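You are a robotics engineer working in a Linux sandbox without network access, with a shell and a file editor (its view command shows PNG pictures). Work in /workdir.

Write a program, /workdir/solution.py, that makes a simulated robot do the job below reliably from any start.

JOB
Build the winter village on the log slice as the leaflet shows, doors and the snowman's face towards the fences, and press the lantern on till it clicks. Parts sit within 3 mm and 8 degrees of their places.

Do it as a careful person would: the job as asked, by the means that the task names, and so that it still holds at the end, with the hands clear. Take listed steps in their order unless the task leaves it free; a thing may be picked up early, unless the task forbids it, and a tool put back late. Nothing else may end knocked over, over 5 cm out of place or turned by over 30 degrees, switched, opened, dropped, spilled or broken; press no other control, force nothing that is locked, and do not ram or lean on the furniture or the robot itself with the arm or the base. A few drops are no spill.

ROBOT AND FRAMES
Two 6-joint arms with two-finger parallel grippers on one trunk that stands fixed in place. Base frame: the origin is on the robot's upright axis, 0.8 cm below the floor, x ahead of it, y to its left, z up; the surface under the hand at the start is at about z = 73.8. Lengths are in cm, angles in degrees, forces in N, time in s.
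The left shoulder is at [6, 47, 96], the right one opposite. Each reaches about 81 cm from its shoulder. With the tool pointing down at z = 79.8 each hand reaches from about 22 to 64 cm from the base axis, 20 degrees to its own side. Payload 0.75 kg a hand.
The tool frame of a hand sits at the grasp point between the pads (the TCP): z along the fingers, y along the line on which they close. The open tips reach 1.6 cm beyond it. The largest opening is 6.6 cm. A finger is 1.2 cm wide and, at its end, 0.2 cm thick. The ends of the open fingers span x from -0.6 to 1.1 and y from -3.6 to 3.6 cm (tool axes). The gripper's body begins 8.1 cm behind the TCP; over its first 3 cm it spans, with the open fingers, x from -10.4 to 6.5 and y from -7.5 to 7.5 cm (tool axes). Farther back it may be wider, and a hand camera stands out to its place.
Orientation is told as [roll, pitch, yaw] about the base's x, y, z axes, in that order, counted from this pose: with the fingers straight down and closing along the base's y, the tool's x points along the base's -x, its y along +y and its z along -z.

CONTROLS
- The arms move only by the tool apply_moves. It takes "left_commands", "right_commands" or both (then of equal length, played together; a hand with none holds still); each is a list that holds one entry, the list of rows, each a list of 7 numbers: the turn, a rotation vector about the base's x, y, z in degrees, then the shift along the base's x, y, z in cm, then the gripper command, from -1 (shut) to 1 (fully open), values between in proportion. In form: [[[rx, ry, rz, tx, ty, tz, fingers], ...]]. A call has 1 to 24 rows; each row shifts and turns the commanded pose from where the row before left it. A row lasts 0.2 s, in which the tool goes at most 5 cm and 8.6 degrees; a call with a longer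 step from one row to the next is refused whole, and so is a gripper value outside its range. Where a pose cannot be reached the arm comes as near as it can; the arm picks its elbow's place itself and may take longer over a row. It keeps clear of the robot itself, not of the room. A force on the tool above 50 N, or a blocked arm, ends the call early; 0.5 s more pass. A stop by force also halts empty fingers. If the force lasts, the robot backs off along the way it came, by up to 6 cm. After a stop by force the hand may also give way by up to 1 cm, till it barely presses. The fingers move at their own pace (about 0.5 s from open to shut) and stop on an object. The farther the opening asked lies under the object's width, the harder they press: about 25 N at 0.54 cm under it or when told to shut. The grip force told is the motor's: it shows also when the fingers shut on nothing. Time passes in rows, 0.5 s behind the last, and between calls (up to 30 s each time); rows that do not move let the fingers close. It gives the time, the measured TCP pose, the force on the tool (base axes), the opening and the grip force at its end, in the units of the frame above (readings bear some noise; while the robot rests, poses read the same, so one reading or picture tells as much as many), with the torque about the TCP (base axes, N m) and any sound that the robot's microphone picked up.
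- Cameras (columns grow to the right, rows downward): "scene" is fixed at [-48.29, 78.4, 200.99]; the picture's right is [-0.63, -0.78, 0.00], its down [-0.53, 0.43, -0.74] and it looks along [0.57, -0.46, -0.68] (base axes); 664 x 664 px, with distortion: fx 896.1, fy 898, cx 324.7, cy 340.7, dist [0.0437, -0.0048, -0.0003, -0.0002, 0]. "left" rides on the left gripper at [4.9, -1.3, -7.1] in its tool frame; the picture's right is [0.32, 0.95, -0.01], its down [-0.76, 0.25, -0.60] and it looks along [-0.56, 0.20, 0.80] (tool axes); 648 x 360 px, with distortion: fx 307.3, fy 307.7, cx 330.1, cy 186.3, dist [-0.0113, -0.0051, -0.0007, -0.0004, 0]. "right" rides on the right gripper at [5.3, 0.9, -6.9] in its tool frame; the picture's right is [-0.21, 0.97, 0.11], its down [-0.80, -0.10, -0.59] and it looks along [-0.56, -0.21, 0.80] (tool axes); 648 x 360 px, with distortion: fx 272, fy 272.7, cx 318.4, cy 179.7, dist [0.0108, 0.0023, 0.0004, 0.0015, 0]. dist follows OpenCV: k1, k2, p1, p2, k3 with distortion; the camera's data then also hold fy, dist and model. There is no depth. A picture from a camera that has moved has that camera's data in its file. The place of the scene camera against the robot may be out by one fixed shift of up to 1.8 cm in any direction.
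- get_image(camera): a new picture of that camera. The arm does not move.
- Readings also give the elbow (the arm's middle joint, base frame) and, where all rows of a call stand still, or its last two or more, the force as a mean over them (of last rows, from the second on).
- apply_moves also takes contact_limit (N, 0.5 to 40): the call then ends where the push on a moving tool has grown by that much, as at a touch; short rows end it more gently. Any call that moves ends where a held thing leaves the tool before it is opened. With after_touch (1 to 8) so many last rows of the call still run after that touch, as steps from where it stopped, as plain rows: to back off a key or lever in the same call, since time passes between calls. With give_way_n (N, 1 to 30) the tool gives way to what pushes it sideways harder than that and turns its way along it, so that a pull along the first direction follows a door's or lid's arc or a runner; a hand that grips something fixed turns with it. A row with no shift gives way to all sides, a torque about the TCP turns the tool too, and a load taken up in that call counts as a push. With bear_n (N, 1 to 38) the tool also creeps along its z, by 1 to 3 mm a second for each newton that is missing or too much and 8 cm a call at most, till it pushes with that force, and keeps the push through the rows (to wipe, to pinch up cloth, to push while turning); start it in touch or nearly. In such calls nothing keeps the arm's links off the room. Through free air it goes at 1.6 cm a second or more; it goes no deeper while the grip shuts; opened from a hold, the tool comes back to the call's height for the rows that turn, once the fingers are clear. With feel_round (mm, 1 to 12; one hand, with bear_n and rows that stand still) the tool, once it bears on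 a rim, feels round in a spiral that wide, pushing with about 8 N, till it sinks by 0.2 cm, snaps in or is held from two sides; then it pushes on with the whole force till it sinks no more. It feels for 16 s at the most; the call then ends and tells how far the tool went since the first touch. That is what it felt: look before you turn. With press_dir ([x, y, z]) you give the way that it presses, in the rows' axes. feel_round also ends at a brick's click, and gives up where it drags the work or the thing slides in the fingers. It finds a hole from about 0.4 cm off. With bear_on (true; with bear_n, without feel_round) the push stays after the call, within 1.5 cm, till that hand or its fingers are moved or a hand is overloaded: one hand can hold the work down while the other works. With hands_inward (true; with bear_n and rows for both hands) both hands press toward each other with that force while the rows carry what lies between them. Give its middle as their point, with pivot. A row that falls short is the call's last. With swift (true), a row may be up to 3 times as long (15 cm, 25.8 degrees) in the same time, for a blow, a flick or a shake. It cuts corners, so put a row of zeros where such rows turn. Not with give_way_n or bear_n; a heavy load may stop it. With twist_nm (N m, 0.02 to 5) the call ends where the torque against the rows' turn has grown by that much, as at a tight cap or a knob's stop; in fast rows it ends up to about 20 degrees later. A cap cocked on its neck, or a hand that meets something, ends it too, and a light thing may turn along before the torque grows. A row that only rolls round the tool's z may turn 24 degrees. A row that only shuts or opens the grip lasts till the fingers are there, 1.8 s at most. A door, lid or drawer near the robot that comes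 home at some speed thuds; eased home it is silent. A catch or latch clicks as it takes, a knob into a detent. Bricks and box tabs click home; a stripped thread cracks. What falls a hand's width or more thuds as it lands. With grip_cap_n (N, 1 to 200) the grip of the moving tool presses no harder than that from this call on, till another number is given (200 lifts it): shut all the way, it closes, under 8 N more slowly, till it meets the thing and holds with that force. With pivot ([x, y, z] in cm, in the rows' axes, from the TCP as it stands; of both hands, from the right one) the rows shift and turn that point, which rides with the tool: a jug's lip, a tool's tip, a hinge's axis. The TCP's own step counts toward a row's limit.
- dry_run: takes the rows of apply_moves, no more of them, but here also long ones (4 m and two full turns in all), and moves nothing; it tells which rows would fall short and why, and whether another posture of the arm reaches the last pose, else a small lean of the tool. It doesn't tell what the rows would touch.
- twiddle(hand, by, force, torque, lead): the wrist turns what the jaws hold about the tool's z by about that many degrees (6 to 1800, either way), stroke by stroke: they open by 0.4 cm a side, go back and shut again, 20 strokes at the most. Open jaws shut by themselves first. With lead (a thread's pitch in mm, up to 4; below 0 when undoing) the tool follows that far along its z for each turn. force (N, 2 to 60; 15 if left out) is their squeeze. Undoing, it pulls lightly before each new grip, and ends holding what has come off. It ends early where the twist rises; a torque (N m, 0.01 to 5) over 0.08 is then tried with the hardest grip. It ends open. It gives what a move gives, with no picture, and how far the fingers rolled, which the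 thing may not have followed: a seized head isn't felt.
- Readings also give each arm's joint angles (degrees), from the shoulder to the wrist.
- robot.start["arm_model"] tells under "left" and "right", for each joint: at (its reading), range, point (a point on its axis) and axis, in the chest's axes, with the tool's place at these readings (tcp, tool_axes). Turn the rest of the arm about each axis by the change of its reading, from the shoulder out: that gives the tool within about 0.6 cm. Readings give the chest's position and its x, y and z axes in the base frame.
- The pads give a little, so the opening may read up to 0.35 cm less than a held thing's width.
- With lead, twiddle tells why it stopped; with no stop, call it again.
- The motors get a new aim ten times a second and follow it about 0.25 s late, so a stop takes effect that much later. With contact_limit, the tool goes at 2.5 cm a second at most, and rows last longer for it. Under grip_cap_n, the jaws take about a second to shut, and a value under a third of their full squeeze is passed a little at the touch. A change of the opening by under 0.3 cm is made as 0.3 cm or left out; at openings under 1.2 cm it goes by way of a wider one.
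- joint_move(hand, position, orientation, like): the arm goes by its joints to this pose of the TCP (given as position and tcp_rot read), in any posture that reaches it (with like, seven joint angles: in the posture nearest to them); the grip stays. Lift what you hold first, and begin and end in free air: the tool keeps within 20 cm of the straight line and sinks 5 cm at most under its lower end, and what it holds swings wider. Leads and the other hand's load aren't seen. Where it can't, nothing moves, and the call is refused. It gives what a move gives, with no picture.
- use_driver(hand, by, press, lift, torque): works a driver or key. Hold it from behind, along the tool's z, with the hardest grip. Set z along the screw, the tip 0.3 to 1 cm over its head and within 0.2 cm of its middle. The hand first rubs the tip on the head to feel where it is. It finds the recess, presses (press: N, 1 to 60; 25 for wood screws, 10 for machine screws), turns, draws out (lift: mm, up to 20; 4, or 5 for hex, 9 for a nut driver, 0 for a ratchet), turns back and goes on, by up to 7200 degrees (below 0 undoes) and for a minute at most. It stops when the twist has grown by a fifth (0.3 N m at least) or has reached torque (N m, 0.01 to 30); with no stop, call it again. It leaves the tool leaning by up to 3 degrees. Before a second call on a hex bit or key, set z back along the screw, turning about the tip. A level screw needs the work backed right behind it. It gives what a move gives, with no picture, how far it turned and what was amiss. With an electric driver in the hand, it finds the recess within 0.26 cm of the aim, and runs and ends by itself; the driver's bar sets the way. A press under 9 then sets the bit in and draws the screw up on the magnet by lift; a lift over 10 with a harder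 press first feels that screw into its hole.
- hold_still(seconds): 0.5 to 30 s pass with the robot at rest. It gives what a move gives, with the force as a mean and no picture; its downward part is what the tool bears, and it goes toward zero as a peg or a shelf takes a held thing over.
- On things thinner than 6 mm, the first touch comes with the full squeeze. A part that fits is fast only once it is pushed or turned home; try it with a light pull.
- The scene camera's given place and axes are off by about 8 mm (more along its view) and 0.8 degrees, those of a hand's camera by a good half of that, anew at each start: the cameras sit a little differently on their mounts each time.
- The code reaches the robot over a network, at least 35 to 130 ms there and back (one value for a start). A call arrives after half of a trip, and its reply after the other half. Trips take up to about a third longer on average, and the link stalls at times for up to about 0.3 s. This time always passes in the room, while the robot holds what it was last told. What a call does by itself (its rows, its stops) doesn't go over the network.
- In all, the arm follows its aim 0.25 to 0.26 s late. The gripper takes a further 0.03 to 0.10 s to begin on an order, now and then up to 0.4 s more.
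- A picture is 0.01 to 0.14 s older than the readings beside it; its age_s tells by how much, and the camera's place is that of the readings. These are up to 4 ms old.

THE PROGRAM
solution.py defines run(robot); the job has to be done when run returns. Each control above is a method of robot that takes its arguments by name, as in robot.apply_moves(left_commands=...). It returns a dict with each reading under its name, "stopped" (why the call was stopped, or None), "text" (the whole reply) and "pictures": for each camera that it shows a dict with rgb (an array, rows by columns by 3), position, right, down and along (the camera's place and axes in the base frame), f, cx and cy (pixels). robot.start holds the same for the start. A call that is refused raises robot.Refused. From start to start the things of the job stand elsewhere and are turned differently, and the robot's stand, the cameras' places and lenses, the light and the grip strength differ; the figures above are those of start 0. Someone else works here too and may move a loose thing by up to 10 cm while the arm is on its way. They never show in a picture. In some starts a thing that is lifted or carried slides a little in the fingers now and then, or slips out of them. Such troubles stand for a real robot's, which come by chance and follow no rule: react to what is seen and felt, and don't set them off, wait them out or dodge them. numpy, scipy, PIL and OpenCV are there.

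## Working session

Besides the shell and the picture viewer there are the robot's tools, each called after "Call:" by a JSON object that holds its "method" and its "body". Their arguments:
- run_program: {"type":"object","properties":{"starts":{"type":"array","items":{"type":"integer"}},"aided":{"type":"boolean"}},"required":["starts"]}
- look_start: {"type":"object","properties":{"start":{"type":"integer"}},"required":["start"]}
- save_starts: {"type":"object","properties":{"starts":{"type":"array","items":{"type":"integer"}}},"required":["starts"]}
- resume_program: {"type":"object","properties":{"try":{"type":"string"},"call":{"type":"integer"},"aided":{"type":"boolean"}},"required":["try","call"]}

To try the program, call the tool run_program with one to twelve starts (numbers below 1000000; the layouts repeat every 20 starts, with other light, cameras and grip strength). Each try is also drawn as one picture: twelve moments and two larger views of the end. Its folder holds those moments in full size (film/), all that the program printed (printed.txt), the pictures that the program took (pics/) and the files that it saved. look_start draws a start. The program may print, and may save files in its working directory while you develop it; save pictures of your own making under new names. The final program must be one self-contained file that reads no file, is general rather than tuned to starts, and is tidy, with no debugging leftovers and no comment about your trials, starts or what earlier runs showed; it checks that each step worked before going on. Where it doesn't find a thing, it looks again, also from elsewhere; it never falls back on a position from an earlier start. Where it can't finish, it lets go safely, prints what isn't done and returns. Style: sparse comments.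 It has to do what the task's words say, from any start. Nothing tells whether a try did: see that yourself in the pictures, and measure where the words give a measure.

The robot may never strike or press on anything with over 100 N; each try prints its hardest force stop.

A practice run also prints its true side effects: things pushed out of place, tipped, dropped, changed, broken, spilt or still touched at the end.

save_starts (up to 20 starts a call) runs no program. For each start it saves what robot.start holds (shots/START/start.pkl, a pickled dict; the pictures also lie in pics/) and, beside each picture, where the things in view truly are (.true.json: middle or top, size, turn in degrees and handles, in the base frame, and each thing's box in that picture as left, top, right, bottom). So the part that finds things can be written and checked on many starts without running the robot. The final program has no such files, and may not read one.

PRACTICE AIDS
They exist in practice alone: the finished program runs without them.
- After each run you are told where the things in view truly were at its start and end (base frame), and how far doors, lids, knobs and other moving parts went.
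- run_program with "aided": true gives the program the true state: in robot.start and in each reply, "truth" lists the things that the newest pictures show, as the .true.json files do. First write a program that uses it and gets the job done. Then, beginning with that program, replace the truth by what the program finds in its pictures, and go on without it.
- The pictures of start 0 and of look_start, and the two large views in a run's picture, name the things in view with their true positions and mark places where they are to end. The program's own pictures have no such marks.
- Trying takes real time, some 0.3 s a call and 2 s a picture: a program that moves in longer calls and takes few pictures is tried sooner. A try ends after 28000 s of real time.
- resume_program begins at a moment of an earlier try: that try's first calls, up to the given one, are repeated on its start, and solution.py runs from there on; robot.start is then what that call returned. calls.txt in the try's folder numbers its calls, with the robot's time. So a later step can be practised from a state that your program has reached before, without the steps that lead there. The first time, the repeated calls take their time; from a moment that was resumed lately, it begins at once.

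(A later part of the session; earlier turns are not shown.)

```bash
cd /workdir && cat dev/src/30_vision.py; cat dev/u1.py; ls runs | tail -15; cat runs/017*68*/notes.txt; ls runs/017*68*
```

```text
# ---------------------------------------------------------------- pictures

RECESS, MAT, TABLE = -0.8, -2.4, -3.6  # heights from the slice's face
MAT_HALF = np.array([37.9, 15.9])


def camera_pose(picture):
    T = shift(picture['position'])
    T[:3, :3] = Rotation.from_matrix(np.transpose([picture['right'], picture['down'], picture['along']])).as_matrix()
    return T


def sample(image, pixels, mode=cv2.INTER_LINEAR):
    flat = np.float32(pixels).reshape(-1, 2)
    padded = np.zeros((len(flat) // 512 + 1, 512, 2), np.float32)
    padded.reshape(-1, 2)[:len(flat)] = flat
    values = cv2.remap(image, padded, None, mode).reshape((-1,) + image.shape[2:])
    return values[:len(flat)].reshape(pixels.shape[:-1] + image.shape[2:])


class View:
    """An undistorted picture with its camera's pose. What lies below floor is out of sight."""
    floor = -np.inf

    def __init__(self, picture, pose=None):
        self.set_lens(np.array([picture['f'], picture.get('fy', picture['f'])]), np.array([picture['cx'], picture['cy']]))
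        rgb = np.ascontiguousarray(picture['rgb'], np.uint8)
        maps = cv2.initUndistortRectifyMap(self.K, np.float64(picture.get('dist', np.zeros(5))), None, self.K,
                                           rgb.shape[1::-1], cv2.CV_32FC1)
        self.set_colours(cv2.remap(rgb, *maps, cv2.INTER_CUBIC, borderMode=cv2.BORDER_REPLICATE))
        inside = cv2.remap(np.ones(rgb.shape[:2], np.uint8), *maps, cv2.INTER_NEAREST)
        self.frame = cv2.erode(inside, np.ones((5, 5)), borderValue=0)
        self.clear = self.frame.copy()
        self.pose = camera_pose(picture) if pose is None else pose

    def set_lens(self, focal, middle):
        self.focal, self.middle = focal, middle
        self.K = np.array([[focal[0], 0, middle[0]], [0, focal[1], middle[1]], [0, 0, 1]])

    def set_colours(self, rgb):
        self.rgb, self.smooth = rgb, cv2.GaussianBlur(np.float32(rgb), (0, 0), 0.7)

    def coarsened(self, size):
        """The same view with larger pixels and without fine grain."""
        def shrunk(image, mode=cv2.INTER_NEAREST):
            return cv2.resize(image, None, None, 1 / size, 1 / size, mode)

        view = copy.copy(self)
        view.set_lens(self.focal / size, (self.middle + 0.5) / size - 0.5)
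        view.set_colours(shrunk(cv2.medianBlur(self.rgb, 2 * round(2 * size) + 1), cv2.INTER_AREA))
        view.frame, view.clear, view.codes = map(shrunk, (self.frame, self.clear, self.codes))
        return view

    def pixels(self, points):
        P = (self.K @ inverse(self.pose)[:3]).astype(points.dtype)
        u, v, depth = P[:, :3] @ points.reshape(-1, 3).T + P[:, 3:]
        depth = np.where(depth > 0.05, depth, 1e-3)
        return np.stack([u / depth, v / depth], -1).reshape(points.shape[:-1] + (2,))

    def cover(self, hulls, margin=2):
        """Mask of the pixels that convex sets of points cover."""
        mask = np.zeros_like(self.frame)
        for corners in hulls:
            outline = cv2.convexHull(np.int32(np.rint(np.clip(self.pixels(corners), -9000, 9000))))
            cv2.fillConvexPoly(mask, outline, 1)
        return cv2.dilate(mask, np.ones((2 * margin + 1, 2 * margin + 1)))

    def without(self, hulls):
        """The same view with the pixels of some things left out."""
        view = copy.copy(self)
        ahead = [hull for hull in hulls if np.all((hull - self.pose[:3, 3]) @ self.pose[:3, 2] > 0.3)]
        view.clear = self.clear & ~self.cover(ahead, 3)
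        return view

    def ground_cover(self, points):
        """Like cover, for a dense set of points of which some may be behind the camera."""
        ahead = points[(points - self.pose[:3, 3]) @ self.pose[:3, 2] > 2]
        return self.cover([ahead] if len(ahead) else [], 0)

    def encode(self, S, mat):
        """Gives each pixel a code for its colour and for what lies behind: table, mat or slice."""
        sheet = grid(np.linspace(-1, 1, 20), np.linspace(-1, 1, 10), [0])
        log = carried(S, np.r_[SLICE_POINTS, SLICE_POINTS + MAT * UP] * [1.05, 1.06, 1])
        zone = np.maximum(self.ground_cover(carried(mat, sheet * [*MAT_HALF - 0.8, 1])), 2 * self.ground_cover(log))
        self.codes = (self.rgb >> 3) @ np.int32([1024, 32, 1]) + np.int32(zone) * 32 ** 3
        self.work = self.clear & self.ground_cover(carried(mat, sheet * [*MAT_HALF + 14, 1]))


FINGER_TIP = np.array([[-.07, 0, 1.6], [.92, 0, 1.6], [-.07, .18, 1.6], [.92, .18, 1.6],
                       [-2.04, .54, -4], [2.05, .54, -4], [-2.04, 2.65, -4], [2.05, 2.65, -4]])
FINGER_ROOT = np.array([[x, y, z] for x, z in [(-2.04, -4), (2, -3.75), (2.7, -4.5), (2.9, -5.1), (2.7, -5.7), (1.4, -8.1), (-3.5, -8.1)]
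                        for y in (.155 - .097 * z, 2.7)])


def fingers(width):
    return [(corners + [0, width / 2, 0]) * [1, side, 1] for corners in (FINGER_TIP, FINGER_ROOT) for side in (-1, 1)]


def finger_edges(view, T):
    """The fingers' outline in a view whose pose is in the tool's frame."""
    found = []
    for side in (-1, 1):
        for a, b, shares, outward in ((0, 4, np.linspace(.04, .95, 25), [-1, -1, 0]),
                                      (0, 1, np.linspace(.15, .85, 8), [0, -1, 1]),
                                      (3, 7, np.linspace(.04, .6, 25), [1, 1, 0])):
            if outward[1] > 0 or view.width / 2 - side * view.pose[1, 3] > 0.6:
                along = FINGER_TIP[b] - FINGER_TIP[a]
                found += [np.multiply([FINGER_TIP[a] + share * along + [0, view.width / 2, 0], along, outward], [1, side, 1])
                          for share in shares]
    points, tangents, outward = np.swapaxes(found, 0, 1) @ T[:3, :3].T
    return points + T[:3, 3], tangents, outward


RECESSES = [(-4, 6, 2.85, 2.85), (.4, 6, 5.05, 3.65), (10.5, .5, 4.25, 3.25), (-5, -8.2, 5.65, 1.45), (2.8, -8.2, 5.65, 1.45)]
BORES = [(-10.5, 4, 3.13), (7.8, 7.2, 3.13), (-12.2, -3, 2.53), (10.2, -6.2, 2.53), (-4.5, -1.5, 2.22), (3.5, -1.8, 2.73)]


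def slice_edges():
    """Points on the edges of the slice's pale face, with the directions in which it lies."""
    points, normals = [], []
    for x, y, long, wide in RECESSES:
        for side in (-1, 1):
            for a in np.linspace(-.42, .42, int(3 * long)):
                points.append([x + a * long, y + side * wide / 2, 0])
                normals.append([0, side, 0])
            for a in np.linspace(-.36, .36, int(3 * wide)):
                points.append([x + side * long / 2, y + a * wide, 0])
                normals.append([side, 0, 0])
    for (x, y, across), a in itertools.product(BORES, np.arange(0, 360, 20) * DEG):
        normals.append([np.cos(a), np.sin(a), 0])
        points.append([x, y, 0] + np.multiply(normals[-1], across / 2))
    for a in np.arange(0, 360, 2) * DEG:
        normals.append(-unit(np.array([np.cos(a) / 16.3, np.sin(a) / 11.85, 0])))
        points.append([16.29 * np.cos(a), 11.85 * np.sin(a), 0] - normals[-1] * (.048 * np.sin(5 * a + .15) + .033 * np.sin(11 * a - 1.17)))
    return np.array(points), np.array(normals, float)


SLICE_POINTS, SLICE_NORMALS = slice_edges()
PALENESS = np.float32([0.1, 0.3, 0.6])
SLICE_SEEN = 0.45


def slopes(grey, blur):
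    """Gradient field with the strong edges all equally long."""
    grey = cv2.GaussianBlur(grey, (0, 0), blur)
    field = np.dstack([cv2.Sobel(grey, -1, 1, 0), cv2.Sobel(grey, -1, 0, 1)]) / 8
    return field / (length(field)[..., None] + 9 / blur)


def search_slice(view, height):
    """Rough pose of the slice, wherever it lies in the picture."""
    cell, corner = 0.4, np.array([10.0, -55.0])
    spots = grid(np.arange(275), np.arange(190))[:, ::-1] * cell + corner
    pixels = view.pixels(np.c_[spots, np.full(len(spots), height)]).reshape(275, 190, 2)
    field = slopes(sample(view.smooth, pixels) @ PALENESS, 1) * sample(view.clear, pixels)[..., None]
    best = (-np.inf, None)
    for yaw in np.arange(0, 360, 3) * DEG:
        template = np.zeros((91, 91, 2), np.float32)
        at = np.rint(carried(turn(2, yaw), SLICE_POINTS) / cell).astype(int) + 45
        np.add.at(template, (at[:, 1], at[:, 0]), carried(turn(2, yaw), SLICE_NORMALS)[:, :2])
        _, score, _, place = cv2.minMaxLoc(cv2.matchTemplate(field, template, cv2.TM_CCORR))
        if score > best[0]:
            best = (score, shift([*(corner + np.add(place, 45) * cell), height]) @ turn(2, yaw))
    return best[1]


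def swing_to_slice(view, T, span):
    """The slice's pose T, swung about the camera by up to span degrees to match the picture."""
    field = slopes(view.smooth @ PALENESS, 2.5) * view.clear[..., None]
    points, normals = carried(T, SLICE_POINTS[::2]), SLICE_NORMALS[::2] @ T[:3, :3].T
    across = across_edges(view, points, np.cross(normals, UP), normals)[1]
    steps = np.arange(-span, span + 0.1, 0.8)
    swings = view.pose @ motion(grid(steps, steps, steps[::2], [0], [0], [0]) * DEG) @ inverse(view.pose)
    scores = np.sum(sample(field, view.pixels(carried(swings, points))) * across, (1, 2))
    return swings[np.argmax(scores)] @ T


def across_edges(view, points, tangents, outward):
    """Pixels of edge points and the directions across their edges."""
    pixels = view.pixels(points)
    across = unit((view.pixels(points + 0.01 * tangents) - pixels)[:, ::-1] * [1, -1])
    side = np.sum((view.pixels(points + 0.01 * outward) - pixels) * across, 1)
    return pixels, across * np.where(side < 0, -1, 1)[:, None]


def nearest_edges(view, pixels, across, reach, contrast=None):
    """How far along `across` the picture has an edge, and how strong it is."""
    steps = np.arange(-reach - 1, reach + 1.1, 0.5)
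    line = pixels[:, None] + steps[:, None] * across[:, None]
    colours = sample(view.smooth, line)
    rise = colours[:, 2:] - colours[:, :-2]
    rise = length(rise) / 1.7 if contrast is None else np.maximum(rise @ contrast, 0)
    a, b, c = rise[:, :-2], rise[:, 1:-1], rise[:, 2:]
    peak = b * (b >= a) * (b >= c) * sample(view.clear, line[:, 2:-2], cv2.INTER_NEAREST)
    best = np.arange(len(pixels)), np.argmax(peak * np.exp(-(steps[2:-2] / reach) ** 2), 1)
    finer = 0.25 * (a[best] - c[best]) / np.minimum(a[best] - 2 * b[best] + c[best], -1e-6)
    return steps[2:-2][best[1]] + np.clip(finer, -0.5, 0.5), peak[best]


def fit(views, edges_of, T, prior, reaches, anchor=None, contrast=None):
    """Moves the pose T till its edges lie on those in the views.

    Gives the pose, the information that the views hold on it, and the share of edges met.
    """
    anchor = T if anchor is None else anchor
    for reach in reaches:
        rates, gaps, strengths = [], [], []
        for view in views:
            points, tangents, outward = edges_of(view, T)
            pixels, across = across_edges(view, points, tangents, outward)
            seen = sample(view.clear, pixels, cv2.INTER_NEAREST) > 0
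            points, pixels, across = points[seen], pixels[seen], across[seen]
            gap, strength = nearest_edges(view, pixels, across, reach, contrast)
            depth = (points - view.pose[:3, 3]) @ view.pose[:3, 2]
            pull = np.c_[across * view.focal, -np.sum(across * (pixels - view.middle), 1)]
            pull = pull @ view.pose[:3, :3].T / depth[:, None]
            rates.append(np.c_[np.cross(points - T[:3, 3], pull), pull])
            gaps.append(gap)
            strengths.append(strength)
        rate, gap, strength = map(np.concatenate, (rates, gaps, strengths))
        trust = np.clip((strength - 2) / 8, 0, 1)
        spread, step = max(0.45, reach / 4), np.zeros(6)
        for softness in (3, 1.5, 1, 1):
            weight = trust / (1 + ((gap - rate @ step) / (softness * spread)) ** 2) / (2 * spread) ** 2
            information = rate.T * weight @ rate
            step = np.linalg.solve(information + prior, rate.T * weight @ gap + prior @ change(T, anchor))
        T = nudged(T, step)
    met = (abs(gap - rate @ step) < 1) & (strength > 3)
    return T, information, met.sum() / (len(met) + 10)


def fit_slice(views, T, prior, reaches):
    def edges_of(view, T):
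        normals = SLICE_NORMALS @ T[:3, :3].T
        return carried(T, SLICE_POINTS), np.cross(normals, T[:3, 2]), normals
    return fit(views, edges_of, T, prior, reaches, contrast=PALENESS)


def find_slice(view, T):
    """Fits the slice near T or, failing that, wherever it is in the picture."""
    found = fit_slice([view], swing_to_slice(view, T, 4), firmness(5, 5, 3, 3), [10, 6, 4, 2, 2])
    if found[2] > 0.55:
        return found
    return fit_slice([view], swing_to_slice(view, search_slice(view, T[2, 3]), 2.4), firmness(5, 10, 3, 3), [14, 10, 6, 4, 2, 2])


def least_squares(residuals, x, spread, rounds=4):
    for _ in range(rounds):
        r = residuals(x)
        J = np.stack([(residuals(x + step) - r) * 1e3 for step in np.diag(spread) * 1e-3], 1)
        x = x - spread * np.linalg.solve(J.T @ J, J.T @ r)
    return x
import pickle, numpy as np, cv2, glob, json, sys, time
np.set_printoptions(precision=2,suppress=True,linewidth=190)
def loadlog(run):
    out=[]
    with open(f'/workdir/runs/{run}/log.pkl','rb') as f:
        while True:
            try: out.append(pickle.load(f))
            except Exception: break
    return out
def mont(ims,n,fn='/workdir/tmp/a.jpg'):
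    ims=[np.uint8(np.clip(i,0,255)) for i in ims]
    while len(ims)%n: ims.append(np.zeros_like(ims[0]))
    cv2.imwrite(fn,np.vstack([np.hstack(ims[i:i+n]) for i in range(0,len(ims),n)])[...,::-1],[cv2.IMWRITE_JPEG_QUALITY,92])
def loadall(fn):
    out=[]
    with open(fn,'rb') as f:
        while True:
            try: out.append(pickle.load(f))
            except Exception: break
    return out
def asview(d):
    v=View.__new__(View); v.__dict__.update(d); v.clear=v.frame.copy(); v.K=np.array([[v.focal[0],0,v.middle[0]],[0,v.focal[1],v.middle[1]],[0,0,1]]); v.smooth=cv2.GaussianBlur(np.float32(v.rgb),(0,0),.7); return v
def crop(v,c,half,size=320,gamma=.8):
    p=v.pixels(c); h=half*v.focal[0]/((c-v.pose[:3,3])@v.pose[:3,2]); k=size/2/h
    A=np.array([[-k,0,size/2+k*p[0]],[0,-k,size/2+k*p[1]]])
    return cv2.warpAffine(np.uint8(255*(v.rgb/255.)**gamma),A,(size,size),flags=cv2.INTER_CUBIC),A
for f in sorted(glob.glob('/workdir/dev/src/*.py')): exec(compile(open(f).read(),f,'exec'))
NAMES={'white church':'church','white tower':'tower','red cottage':'cottage','blue church roof':'blue roof','brown cottage roof':'brown roof','blue spire':'spire','tall green fir':'fir','small teal spruce':'spruce','snowman body':'snowman body','snowman head':'snowman head','top hat':'hat','lamp post':'lamp post','short picket fence':'fence','yellow lantern':'lantern'}
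def overlay(v,sh,T,size=300,zoom=1.1,draw=True,gamma=.8):
    H=sh.corners[:,2].max(); im,A=crop(v,carried(T,np.array([[0,0,H/2]]))[0],length(sh.corners-[0,0,H/2]).max()*zoom,size,gamma)
    if draw:
        for q in v.pixels(sh.edges(v,T)[0])@A[:,:2].T+A[:,2]: cv2.circle(im,tuple(np.rint(q).astype(int).tolist()),0,(255,0,255))
    return im
def loadset(run):
    S,parts,V=pickle.load(open(f'tmp/set_{run}.pkl','rb')); V=[asview(d) for d in V]
    for v in V: v.encode(S)
    for f in {v.focal[0] for v in V}:
        U=[v for v in V if v.focal[0]==f]; tb=paint_table(U)
        for v in U: v.table=tb
    return S,parts,V
def note(*a): print(*a)
class R: pass
def truth_of(s):
    out=[]
    for f in glob.glob(f'shots/{s%20}/pics/*.true.json'):
        j=json.load(open(f))
        for t in (j if isinstance(j,list) else j['things']):
            if not any(u['name']==t['name'] and length(np.subtract(u['centre'],t['centre']))<1 for u in out): out.append(t)
    return out
def loadviews(run):
    S,V=pickle.load(open(f'runs/{run}/views.pkl','rb')); V=[asview(d) for d in V]; s=int(run.split('start')[1])
    r=R(); r.start=pickle.load(open(f'shots/{s%20}/start.pkl','rb')); site=Site.__new__(Site); site.arms=[Arm(r,n) for n in('left','right')]; site.slice=S; site.parts=[]
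    for v in V: v.arm=site.arms[v.arm=='right']
    site.views=V; site.mat=find_mat(V[::2],S); colour_code(site,V)
    tr=truth_of(s); lg=tr[0]; G=S@inverse(shift([*lg['centre'][:2],lg['foot_top_z'][1]])@turn(2,lg['yaw']*DEG))
    parts=[(NAMES[t['name']],G@shift([*t['centre'][:2],t['foot_top_z'][0]])@turn(2,t['yaw']*DEG)@shift([0,.36*('head' in t['name']),0])) for t in tr if t['name'] in NAMES]
    return site,parts,V
class FakeArm: pass
def loadsnaps(run):
    S=loadall(f'runs/{run}/snaps.pkl'); tb=pickle.load(open(f'runs/{run}/tables.pkl','rb')); arms={}
    for n in tb: a=arms[n]=FakeArm(); a.name=n; a.tables={None:tb[n]}; a.load=None
    for s in S: s['A']=arms[s['arm']]
    return {s['n']:s for s in S}
def snapview(s):
    if 'v' not in s:
        v=s['v']=asview(s['view']); v.clear=s['view']['clear']; v.arm=s['A']; v.encode(s['slice'],s['mat']); v.tables=v.arm.tables
    return s['v']
def snapsite(s):
    site=Site.__new__(Site); site.slice,site.mat=s['slice'],s['mat']; site.parts=[Part(*p) for p in s['parts']]; site.places=leaflet(); site.arms=[]; return site
def sub(f,a,b):
    f=glob.glob('/workdir/dev/src/'+f+'*')[0]; s=open(f).read(); assert s.count(a)==1,(f,a,s.count(a)); open(f,'w').write(s.replace(a,b))
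def topview(site,k=5,tag=''):
    im=np.full((85*k,130*k,3),255,np.uint8); P=lambda p:np.int32(np.c_[(65-p[:,1])*k,(85-p[:,0])*k])
    for h,c in [(h,(0,150,0)) for h in site.ground()[1:]]+[(np.concatenate(p.hulls()),(200,0,0)) for p in site.parts]: cv2.polylines(im,[cv2.convexHull(P(h))],True,c)
    for p in site.parts: cv2.putText(im,p.name.split()[-1][:4],tuple(P(p.middle[None])[0].tolist()),0,.38,(0,0,0))
    for q in P(carried(site.slice,SLICE_POINTS)): cv2.circle(im,tuple(q.tolist()),0,(0,0,0))
    for a in site.arms:
        c=tuple(P(a.shoulder[None])[0].tolist()); cv2.circle(im,c,4,(0,0,255)); cv2.circle(im,c,60*k,(150,150,255))
    cv2.putText(im,str(tag),(5,20),0,.7,(0,0,0))
    return im
def showsnaps(run,ns,size=300,zoom=1.3,cols=4,S=None,draw=True):
    S=S or loadsnaps(run); keys=sorted(S); ims=[]
    for n in ns:
        s=S[n]; nx=S[keys[min(keys.index(n)+1,len(keys)-1)]]; v=snapview(s)
        if s['load'] is not None: p=Part(s['parts'][s['load']][0],v.tool@s['hold'])
        elif s['part'] is not None: p=Part(*s['parts'][s['part']])
        else: p=None
        im=overlay(v,p.shape,p.pose,size,zoom,draw) if p else cv2.resize(v.rgb[::-1,::-1][:,144:504],(size,size))
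        im=np.ascontiguousarray(im); cv2.putText(im,str(n),(3,14),0,.5,(255,255,0)); ims.append(im)
    mont(ims,cols); return S
def truecentre(s,p,far=3):
    lg=[t for t in s['truth'] if t['name']=='log slice']
    if lg: lg=lg[0]; truecentre.G=s['slice']@inverse(shift([*lg['centre'][:2],lg['foot_top_z'][1]])@turn(2,lg['yaw']*DEG))
    c=[(carried(truecentre.G,np.array([t['centre']]))[0],t) for t in s['truth'] if NAMES.get(t['name'])==p.name]
    c=[x for x in c if length(x[0]-p.middle)<far]
    return c[0] if c else (None,None)
016_start73
016_start74
016_start76
017_start64
017_start66
017_start68
017_start72
017_start75
017_start77
017_start78
017_start79
017_start81
017_start87
017_start89
017_start94
  24    44    6 left 2 [-1.24 -1.39  0.29 -3.08 -0.96 -2.4 ] [ 37.36 -13.66  77.03] -107.21
  24    44    6 UNFINISHED the log slice was not seen well enough
calls.txt
film
film.png
log.pkl
notes.txt
pics
printed.txt
solution.py
```

```bash
cd /workdir && cat runs/017_start68/calls.txt | cut -c1-200; ls runs/017_start68/pics; cat dev/replay.py; cat dev/rec.py; cat dev/src/40_arm.py
```

```text
1 2.5 s apply_moves
2 5.5 s apply_moves
3 6.9 s apply_moves
4 7.0 s get_image
5 8.5 s apply_moves
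6 8.6 s get_image
7 10.3 s apply_moves
8 10.4 s get_image
9 13.3 s apply_moves
10 13.4 s get_image
11 18.6 s apply_moves
12 18.7 s get_image
13 21.0 s apply_moves
14 21.1 s get_image
15 26.5 s apply_moves
16 26.6 s get_image
17 29.8 s apply_moves
18 29.9 s get_image
19 33.2 s apply_moves
20 33.3 s get_image
21 38.2 s apply_moves
22 38.2 s get_image
23 44.0 s apply_moves
24 44.1 s get_image
25 49.2 s apply_moves
000_left.json
000_left.png
000_right.json
000_right.png
000_scene.json
000_scene.png
005_left.json
005_left.png
007_left.json
007_left.png
009_left.json
009_left.png
012_left.json
012_left.png
015_left.json
015_left.png
017_left.json
017_left.png
020_left.json
020_left.png
022_left.json
022_left.png
025_left.json
025_left.png
027_left.json
027_left.png
031_left.json
031_left.png
"""python3 dev/replay.py RUN: replays the run's own solution.py on its log and dumps snapshots (snaps.pkl)."""
import sys, pickle, numpy as np, os, inspect
run=sys.argv[1]; os.chdir(f'/workdir/runs/{run}')
src=open('solution.py').read().split('import pickle as _pickle')[0]
G={'__name__':'sol','note':lambda *a:None}; exec(compile(src,'solution.py','exec'),G)
f=open('log.pkl','rb'); out=open('snaps.pkl','wb')
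class Refused(Exception): pass
class Rb:
    Refused=Refused; n=0
    def __init__(s): s.start=pickle.load(f)[2]
    def __getattr__(s,name):
        def call(**k):
            nm,kk,o=pickle.load(f); Rb.n+=1; assert nm==name,(Rb.n,nm,name); Rb.last=o
            if isinstance(o,str): raise Refused(o)
            return o
        return call
SITE=[]
_init=G['Site'].__init__
def init(s,r): SITE.append(s); _init(s,r)
G['Site'].__init__=init
_look=G['Arm'].look
def look(a):
    v=_look(a); s=SITE[0]; st=inspect.stack(0)
    part=next((fr.frame.f_locals['part'] for fr in st if fr.function=='assemble' and 'part' in fr.frame.f_locals),None)
    pickle.dump(dict(n=Rb.n,arm=a.name,where=[fr.function for fr in st[1:-2]],view={k:getattr(v,k) for k in('focal','middle','rgb','frame','clear','pose','q','width','tool')},
        hold=a.hold,load=a.load and s.parts.index(a.load) if a.load in s.parts else None,part=s.parts.index(part) if part in s.parts else None,slice=s.slice,mat=s.mat,parts=[(p.name,p.pose) for p in s.parts],truth=Rb.last.get('truth'),
        cal=(a.errors,a.fitted_mount,a.given_mount,a.strain,a.shoulder)),out)
    return v
G['Arm'].look=look
try: G['run'](Rb())
except EOFError: pass
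pickle.dump({a.name:a.tables.get(None) for a in SITE[0].arms},open('tables.pkl','wb'))
print(run,Rb.n)


import pickle as _pickle, time as _time, os as _os
cv2.setNumThreads(1)
class Recorder:
    def __init__(s, robot):
        s.r = robot; s.start = robot.start; s.Refused = robot.Refused; s.n = 0; s.truth = {}
        s.f = open('log.pkl', 'wb'); _pickle.dump(('start', {}, robot.start), s.f); s.t = 0
    def __getattr__(s, name):
        def call(**k):
            try:
                o = getattr(s.r, name)(**k)
            except s.Refused as e:
                _pickle.dump((name, k, str(e)), s.f); s.n += 1; note('REFUSED', e); raise
            _pickle.dump((name, k, o), s.f); s.f.flush(); s.n += 1; s.t = o.get('time_s', s.t); s.last = o
            extra = [l for l in o['text'].split('\n') if not l.startswith(('left_', 'right_', 'time_s', 'chest', 'taken')) and 'allow a turn' not in l and 'stops so far' not in l]
            if extra: note('  SAYS', ' | '.join(extra))
            return o
        return call
_R = None; _N = None
def note(*a):
    global _N
    if _N is None: _N = open('notes.txt', 'w')
    with np.printoptions(precision=2, suppress=True, linewidth=200):
        print('%4d %5.0f %4.0f' % (_R.n, _R.t, _time.process_time()), *[('%.2f' % x if isinstance(x, (float, np.floating)) else x) for x in a], file=_N, flush=True)
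_run = run
def run(robot):
    global _R
    _R = Recorder(robot)
    try:
        _run(_R)
    except Exception:
        import traceback; note(traceback.format_exc()); print('CRASH')


# ---------------------------------------------------------------- arms

UPPER_ARM, FOREARM, HAND = np.array([6.0, 0.0, 30.0]), 30.0, 20.0
JOINT_LOW = np.array([-170, -60, 27, -165, 14, -168]) * DEG
JOINT_HIGH = np.array([170, 68.5, 165, 165, 121, 168]) * DEG
WIDEST = 6.6
# spreads of: joint offsets, their growth with load, the shoulder's pose, the camera's mount
ERROR_SPREAD = np.r_[np.array([1, 1, 1.5, 3, 3, 3, .01, .5, .5, .3, .3, .01, .15, .15, .01]) * DEG,
                     [.3] * 3, [.15 * DEG] * 3, [.03] * 3]


def joint_loads(q):
    """Gravity's torque on each joint, as a share of its largest."""
    fore = q[..., 1] + q[..., 2]
    s, c = np.sin(fore), np.cos(fore)
    s3, c3, s4, c4 = np.sin(q[..., 3]), np.cos(q[..., 3]), np.sin(q[..., 4]), np.cos(q[..., 4])
    elbow = 0.8 * s + 0.2 * (s * c4 + c * c3 * s4)
    return np.stack([0 * s, 0.57 * np.sin(q[..., 1] + 0.2) + 0.43 * elbow, elbow,
                     -s * s3 * s4, s * c3 * c4 + c * s4, 0 * s], -1)


def forward(q):
    """Tool pose from the shoulder."""
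    return (turn(2, q[..., 0]) @ turn(1, q[..., 1]) @ shift(UPPER_ARM) @ turn(1, q[..., 2])
            @ shift(FOREARM * UP) @ turn(2, q[..., 3]) @ turn(1, q[..., 4]) @ turn(2, q[..., 5])
            @ shift(HAND * UP))


def backward(T, straightest=0):
    """Joint angles for a tool pose from the shoulder, or the nearest with the elbow at its straightest."""
    wrist = T[..., :3, 3] - HAND * T[..., :3, 2]
    upper, crook = length(UPPER_ARM), np.arctan2(UPPER_ARM[0], UPPER_ARM[2])
    bend = np.arccos(np.clip((length(wrist) ** 2 - upper ** 2 - FOREARM ** 2) / (2 * upper * FOREARM), -1, 1))
    bend = np.maximum(bend, straightest - crook)
    lift = (np.arctan2(length(wrist[..., :2]), wrist[..., 2]) - crook
            - np.arctan2(FOREARM * np.sin(bend), upper + FOREARM * np.cos(bend)))
    waist = np.arctan2(wrist[..., 1], wrist[..., 0])
    M = inverse(turn(2, waist) @ turn(1, lift + bend + crook)) @ T
    return np.stack([waist, lift, bend + crook, np.arctan2(M[..., 1, 2], M[..., 0, 2]),
                     np.arccos(np.clip(M[..., 2, 2], -1, 1)), np.arctan2(M[..., 2, 1], -M[..., 2, 0])], -1)


def tool_pose(position, yaw, lean):
    """The tool pointing down, its fingers swung by lean towards the direction yaw."""
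    return shift(position) @ turn(2, yaw) @ turn(1, np.pi - lean)


class Arm:
    """One arm: its calibration, and moves that allow for the friction in its joints."""

    def __init__(self, robot, name):
        start = robot.start
        self.robot, self.name = robot, name
        self.shoulder = np.add(start['chest position'], start['arm_model'][name]['point'][1])
        self.errors = np.zeros(len(ERROR_SPREAD))
        self.strain = np.zeros(6)
        self.load = self.hold = self.first_hold = None
        self.tables, self.clicked = {}, False
        self.read(start)
        self.opening = self.width
        self.given_mount = inverse(shift(self.shoulder) @ forward(self.q)) @ camera_pose(start['pictures'][name])
        self.fitted_mount = self.given_mount

    def read(self, reply):
        T = shift(reply[self.name + '_position'] - self.shoulder)
        T[:3, :3] = Rotation.from_euler('xyz', reply[self.name + '_tcp_rot'], degrees=True).as_matrix()
        self.q = backward(T @ turn(1, np.pi))
        self.width = reply[self.name + '_gripper_width']
        self.force = np.array(reply.get(self.name + '_mean force', reply[self.name + '_wrist_force']))
        self.clicked |= any(sound in str(reply.get('heard')) for sound in ('click', 'snap'))
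        self.reply = reply

    def tool_at(self, q, errors=None):
        e = self.errors if errors is None else errors
        return shift(self.shoulder) @ motion(e[12:18]) @ forward(q + e[:6] + e[6:12] * joint_loads(q))

    def mount(self, errors=None):
        return self.fitted_mount @ motion((self.errors if errors is None else errors)[18:])

    @property
    def tool(self):
        return self.tool_at(self.q)

    def joints_for(self, T):
        e = self.errors
        q = backward(inverse(shift(self.shoulder) @ motion(e[12:18])) @ T, JOINT_LOW[2] - 2 * DEG) - e[:6]
        return q - e[6:12] * joint_loads(q)

    def reaches(self, T):
        q = self.joints_for(T)
        return np.all((q > JOINT_LOW) & (q < JOINT_HIGH), -1)

    def tightness(self, T):
        """Cost of joints near their limits."""
        q = self.joints_for(T)
        return 2 * np.sum(np.maximum(1 - np.minimum(q - JOINT_LOW, JOINT_HIGH - q) / (20 * DEG), 0) ** 2, -1)

    def bearing(self, point):
        return np.arctan2(point[1] - self.shoulder[1], point[0] - self.shoulder[0])

    @staticmethod
    def play(q):
        """How far each joint's command must lead before the joint moves."""
        return (np.array([.14, .55, .2, .1, .12, .1]) + [0, .82, .2, 0, 0, 0] * abs(joint_loads(q))) * DEG

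    @staticmethod
    def sag(q):
        return np.array([0, 2, .45, .35, .3, 0]) * joint_loads(q) * DEG

    def send(self, steps):
        fingers = float(np.clip(2 * self.opening / WIDEST - 1, -1, 1))
        rows = [[*map(float, step[:3] / DEG), *map(float, step[3:]), fingers] for step in steps]
        self.read(self.robot.apply_moves(**{self.name + '_commands': [rows]}))
        return self.reply

    def follow(self, path, trust=1.0):
        """Goes through the joint angles of path. False if the arm was stopped.

        trust is the share of the miss at the end that the next move makes up for: none in contact.
        """
        before = reached = self.q
        strain = self.strain
        aims = [before + strain - self.sag(before)]
        for q in path:
            moving = abs(q - reached) > 0.02 * DEG + 0.1 * self.play(q) * ((q - reached) * strain < 0)
            strain = np.where(moving, np.sign(q - reached) * self.play(q), strain)
            reached = np.where(moving, q, reached)
            aims.append(reached + strain - self.sag(reached))
        poses, steps = forward(np.array(aims)), []
        for step in change(poses[:-1], poses[1:]):
            count = int(max(length(step[3:]) / 4.9, length(step[:3]) / (8.4 * DEG))) + 1
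            steps += [step / count] * count
        steps.append(np.zeros(6))
        for begin in range(0, len(steps), 24):
            if self.send(steps[begin:begin + 24])['stopped']:
                break
        self.strain = strain + reached - self.q
        if self.reply['stopped']:
            self.strain = self.sag(self.q)
        else:
            play = self.play(self.q)
            pulled = (self.q - before) * np.sign(strain) > 0.12 * DEG
            self.strain += trust * (np.where(pulled, np.sign(strain) * play, np.clip(self.strain, -play, play)) - self.strain)
        return not self.reply['stopped']

    def go(self, *goals, pace=1.2, trust=0.5):
        """Goes straight through nearby poses."""
        legs = [self.line(a, b, pace) for a, b in zip((self.tool, *goals), goals)]
        return self.follow(np.concatenate(legs), trust=trust)

    def lean_on(self, more):
        """Winds the joints' commands further against what the hand bears on."""
        before = self.q
        aim = before + self.strain - self.sag(before)
        self.send([change(forward(aim), forward(aim + more)) / 2] * 2 + [np.zeros(6)] * 2)
        self.strain = self.sag(self.q) if self.reply['stopped'] else self.strain + more + before - self.q

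    def unlock(self):
        """Bends the elbow again if it has snapped through straight."""
        angles = np.array(self.reply[self.name + '_joint angles'])
        if angles[3] < 14:
            position = self.reply[self.name + '_position'] + 4 * UP - 5 * turn(2, self.q[0])[:3, 0]
            self.read(self.robot.joint_move(hand=self.name, position=position.tolist(), orientation=self.reply[self.name + '_tcp_rot'],
                                            like=(angles + [0, -25, 0, 45, 0, -20, 0]).tolist()))
            self.strain = np.zeros(6)

    def line(self, start, goal, pace=3.0):
        """Joint angles along the straight way between two poses."""
        whole, swing = change(start, goal), abs(self.joints_for(goal) - self.joints_for(start))[2]
        count = int(max(length(whole[3:]) / pace, max(swing, length(whole[:3])) / (1.6 * pace * DEG))) + 1
        return self.joints_for(nudged(start, np.arange(1, count + 1)[:, None] / count * whole))

    def sweep(self, start, goal):
        """Joint angles along a way on which the joints turn evenly and the height changes evenly."""
        a, b = self.joints_for(start), self.joints_for(goal)
        share = np.linspace(0, 1, 301)
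        path = a + share[:, None] * (b - a)
        poses = self.tool_at(path)
        poses[:, 2, 3] = np.maximum(poses[:, 2, 3], start[2, 3] + share * (goal[2, 3] - start[2, 3]))
        path = self.joints_for(poses)
        steps = change(poses[:-1], poses[1:])
        rows = np.r_[0, np.cumsum(np.maximum(length(steps[:, 3:]) / 4, length(steps[:, :3]) / (7.5 * DEG)))]
        marks = np.linspace(min(0.3, rows[-1]), rows[-1], int(rows[-1]) + 2)
        return np.stack([np.interp(marks, rows, joint) for joint in path.T], 1)

    def still_holds(self):
        if self.reply['stopped']:
            self.set_fingers(0)
        self.load.pose = self.tool @ self.hold
        return self.width > 0.2

    def set_fingers(self, opening, rows=3):
        self.opening = min(opening, WIDEST)
        self.send(np.zeros((rows, 6)))

    def look(self):
        picture = self.robot.get_image(camera=self.name)['pictures'][self.name]
        self.q = backward(shift(-self.shoulder) @ camera_pose(picture) @ inverse(self.given_mount))
        view = View(picture, self.tool @ self.mount())
        view.q, view.width, view.tool, view.arm = self.q, self.width, self.tool, self
        view.clear[view.cover([carried(self.tool, corners) for corners in fingers(self.width)]) > 0] = 0
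        return view
```

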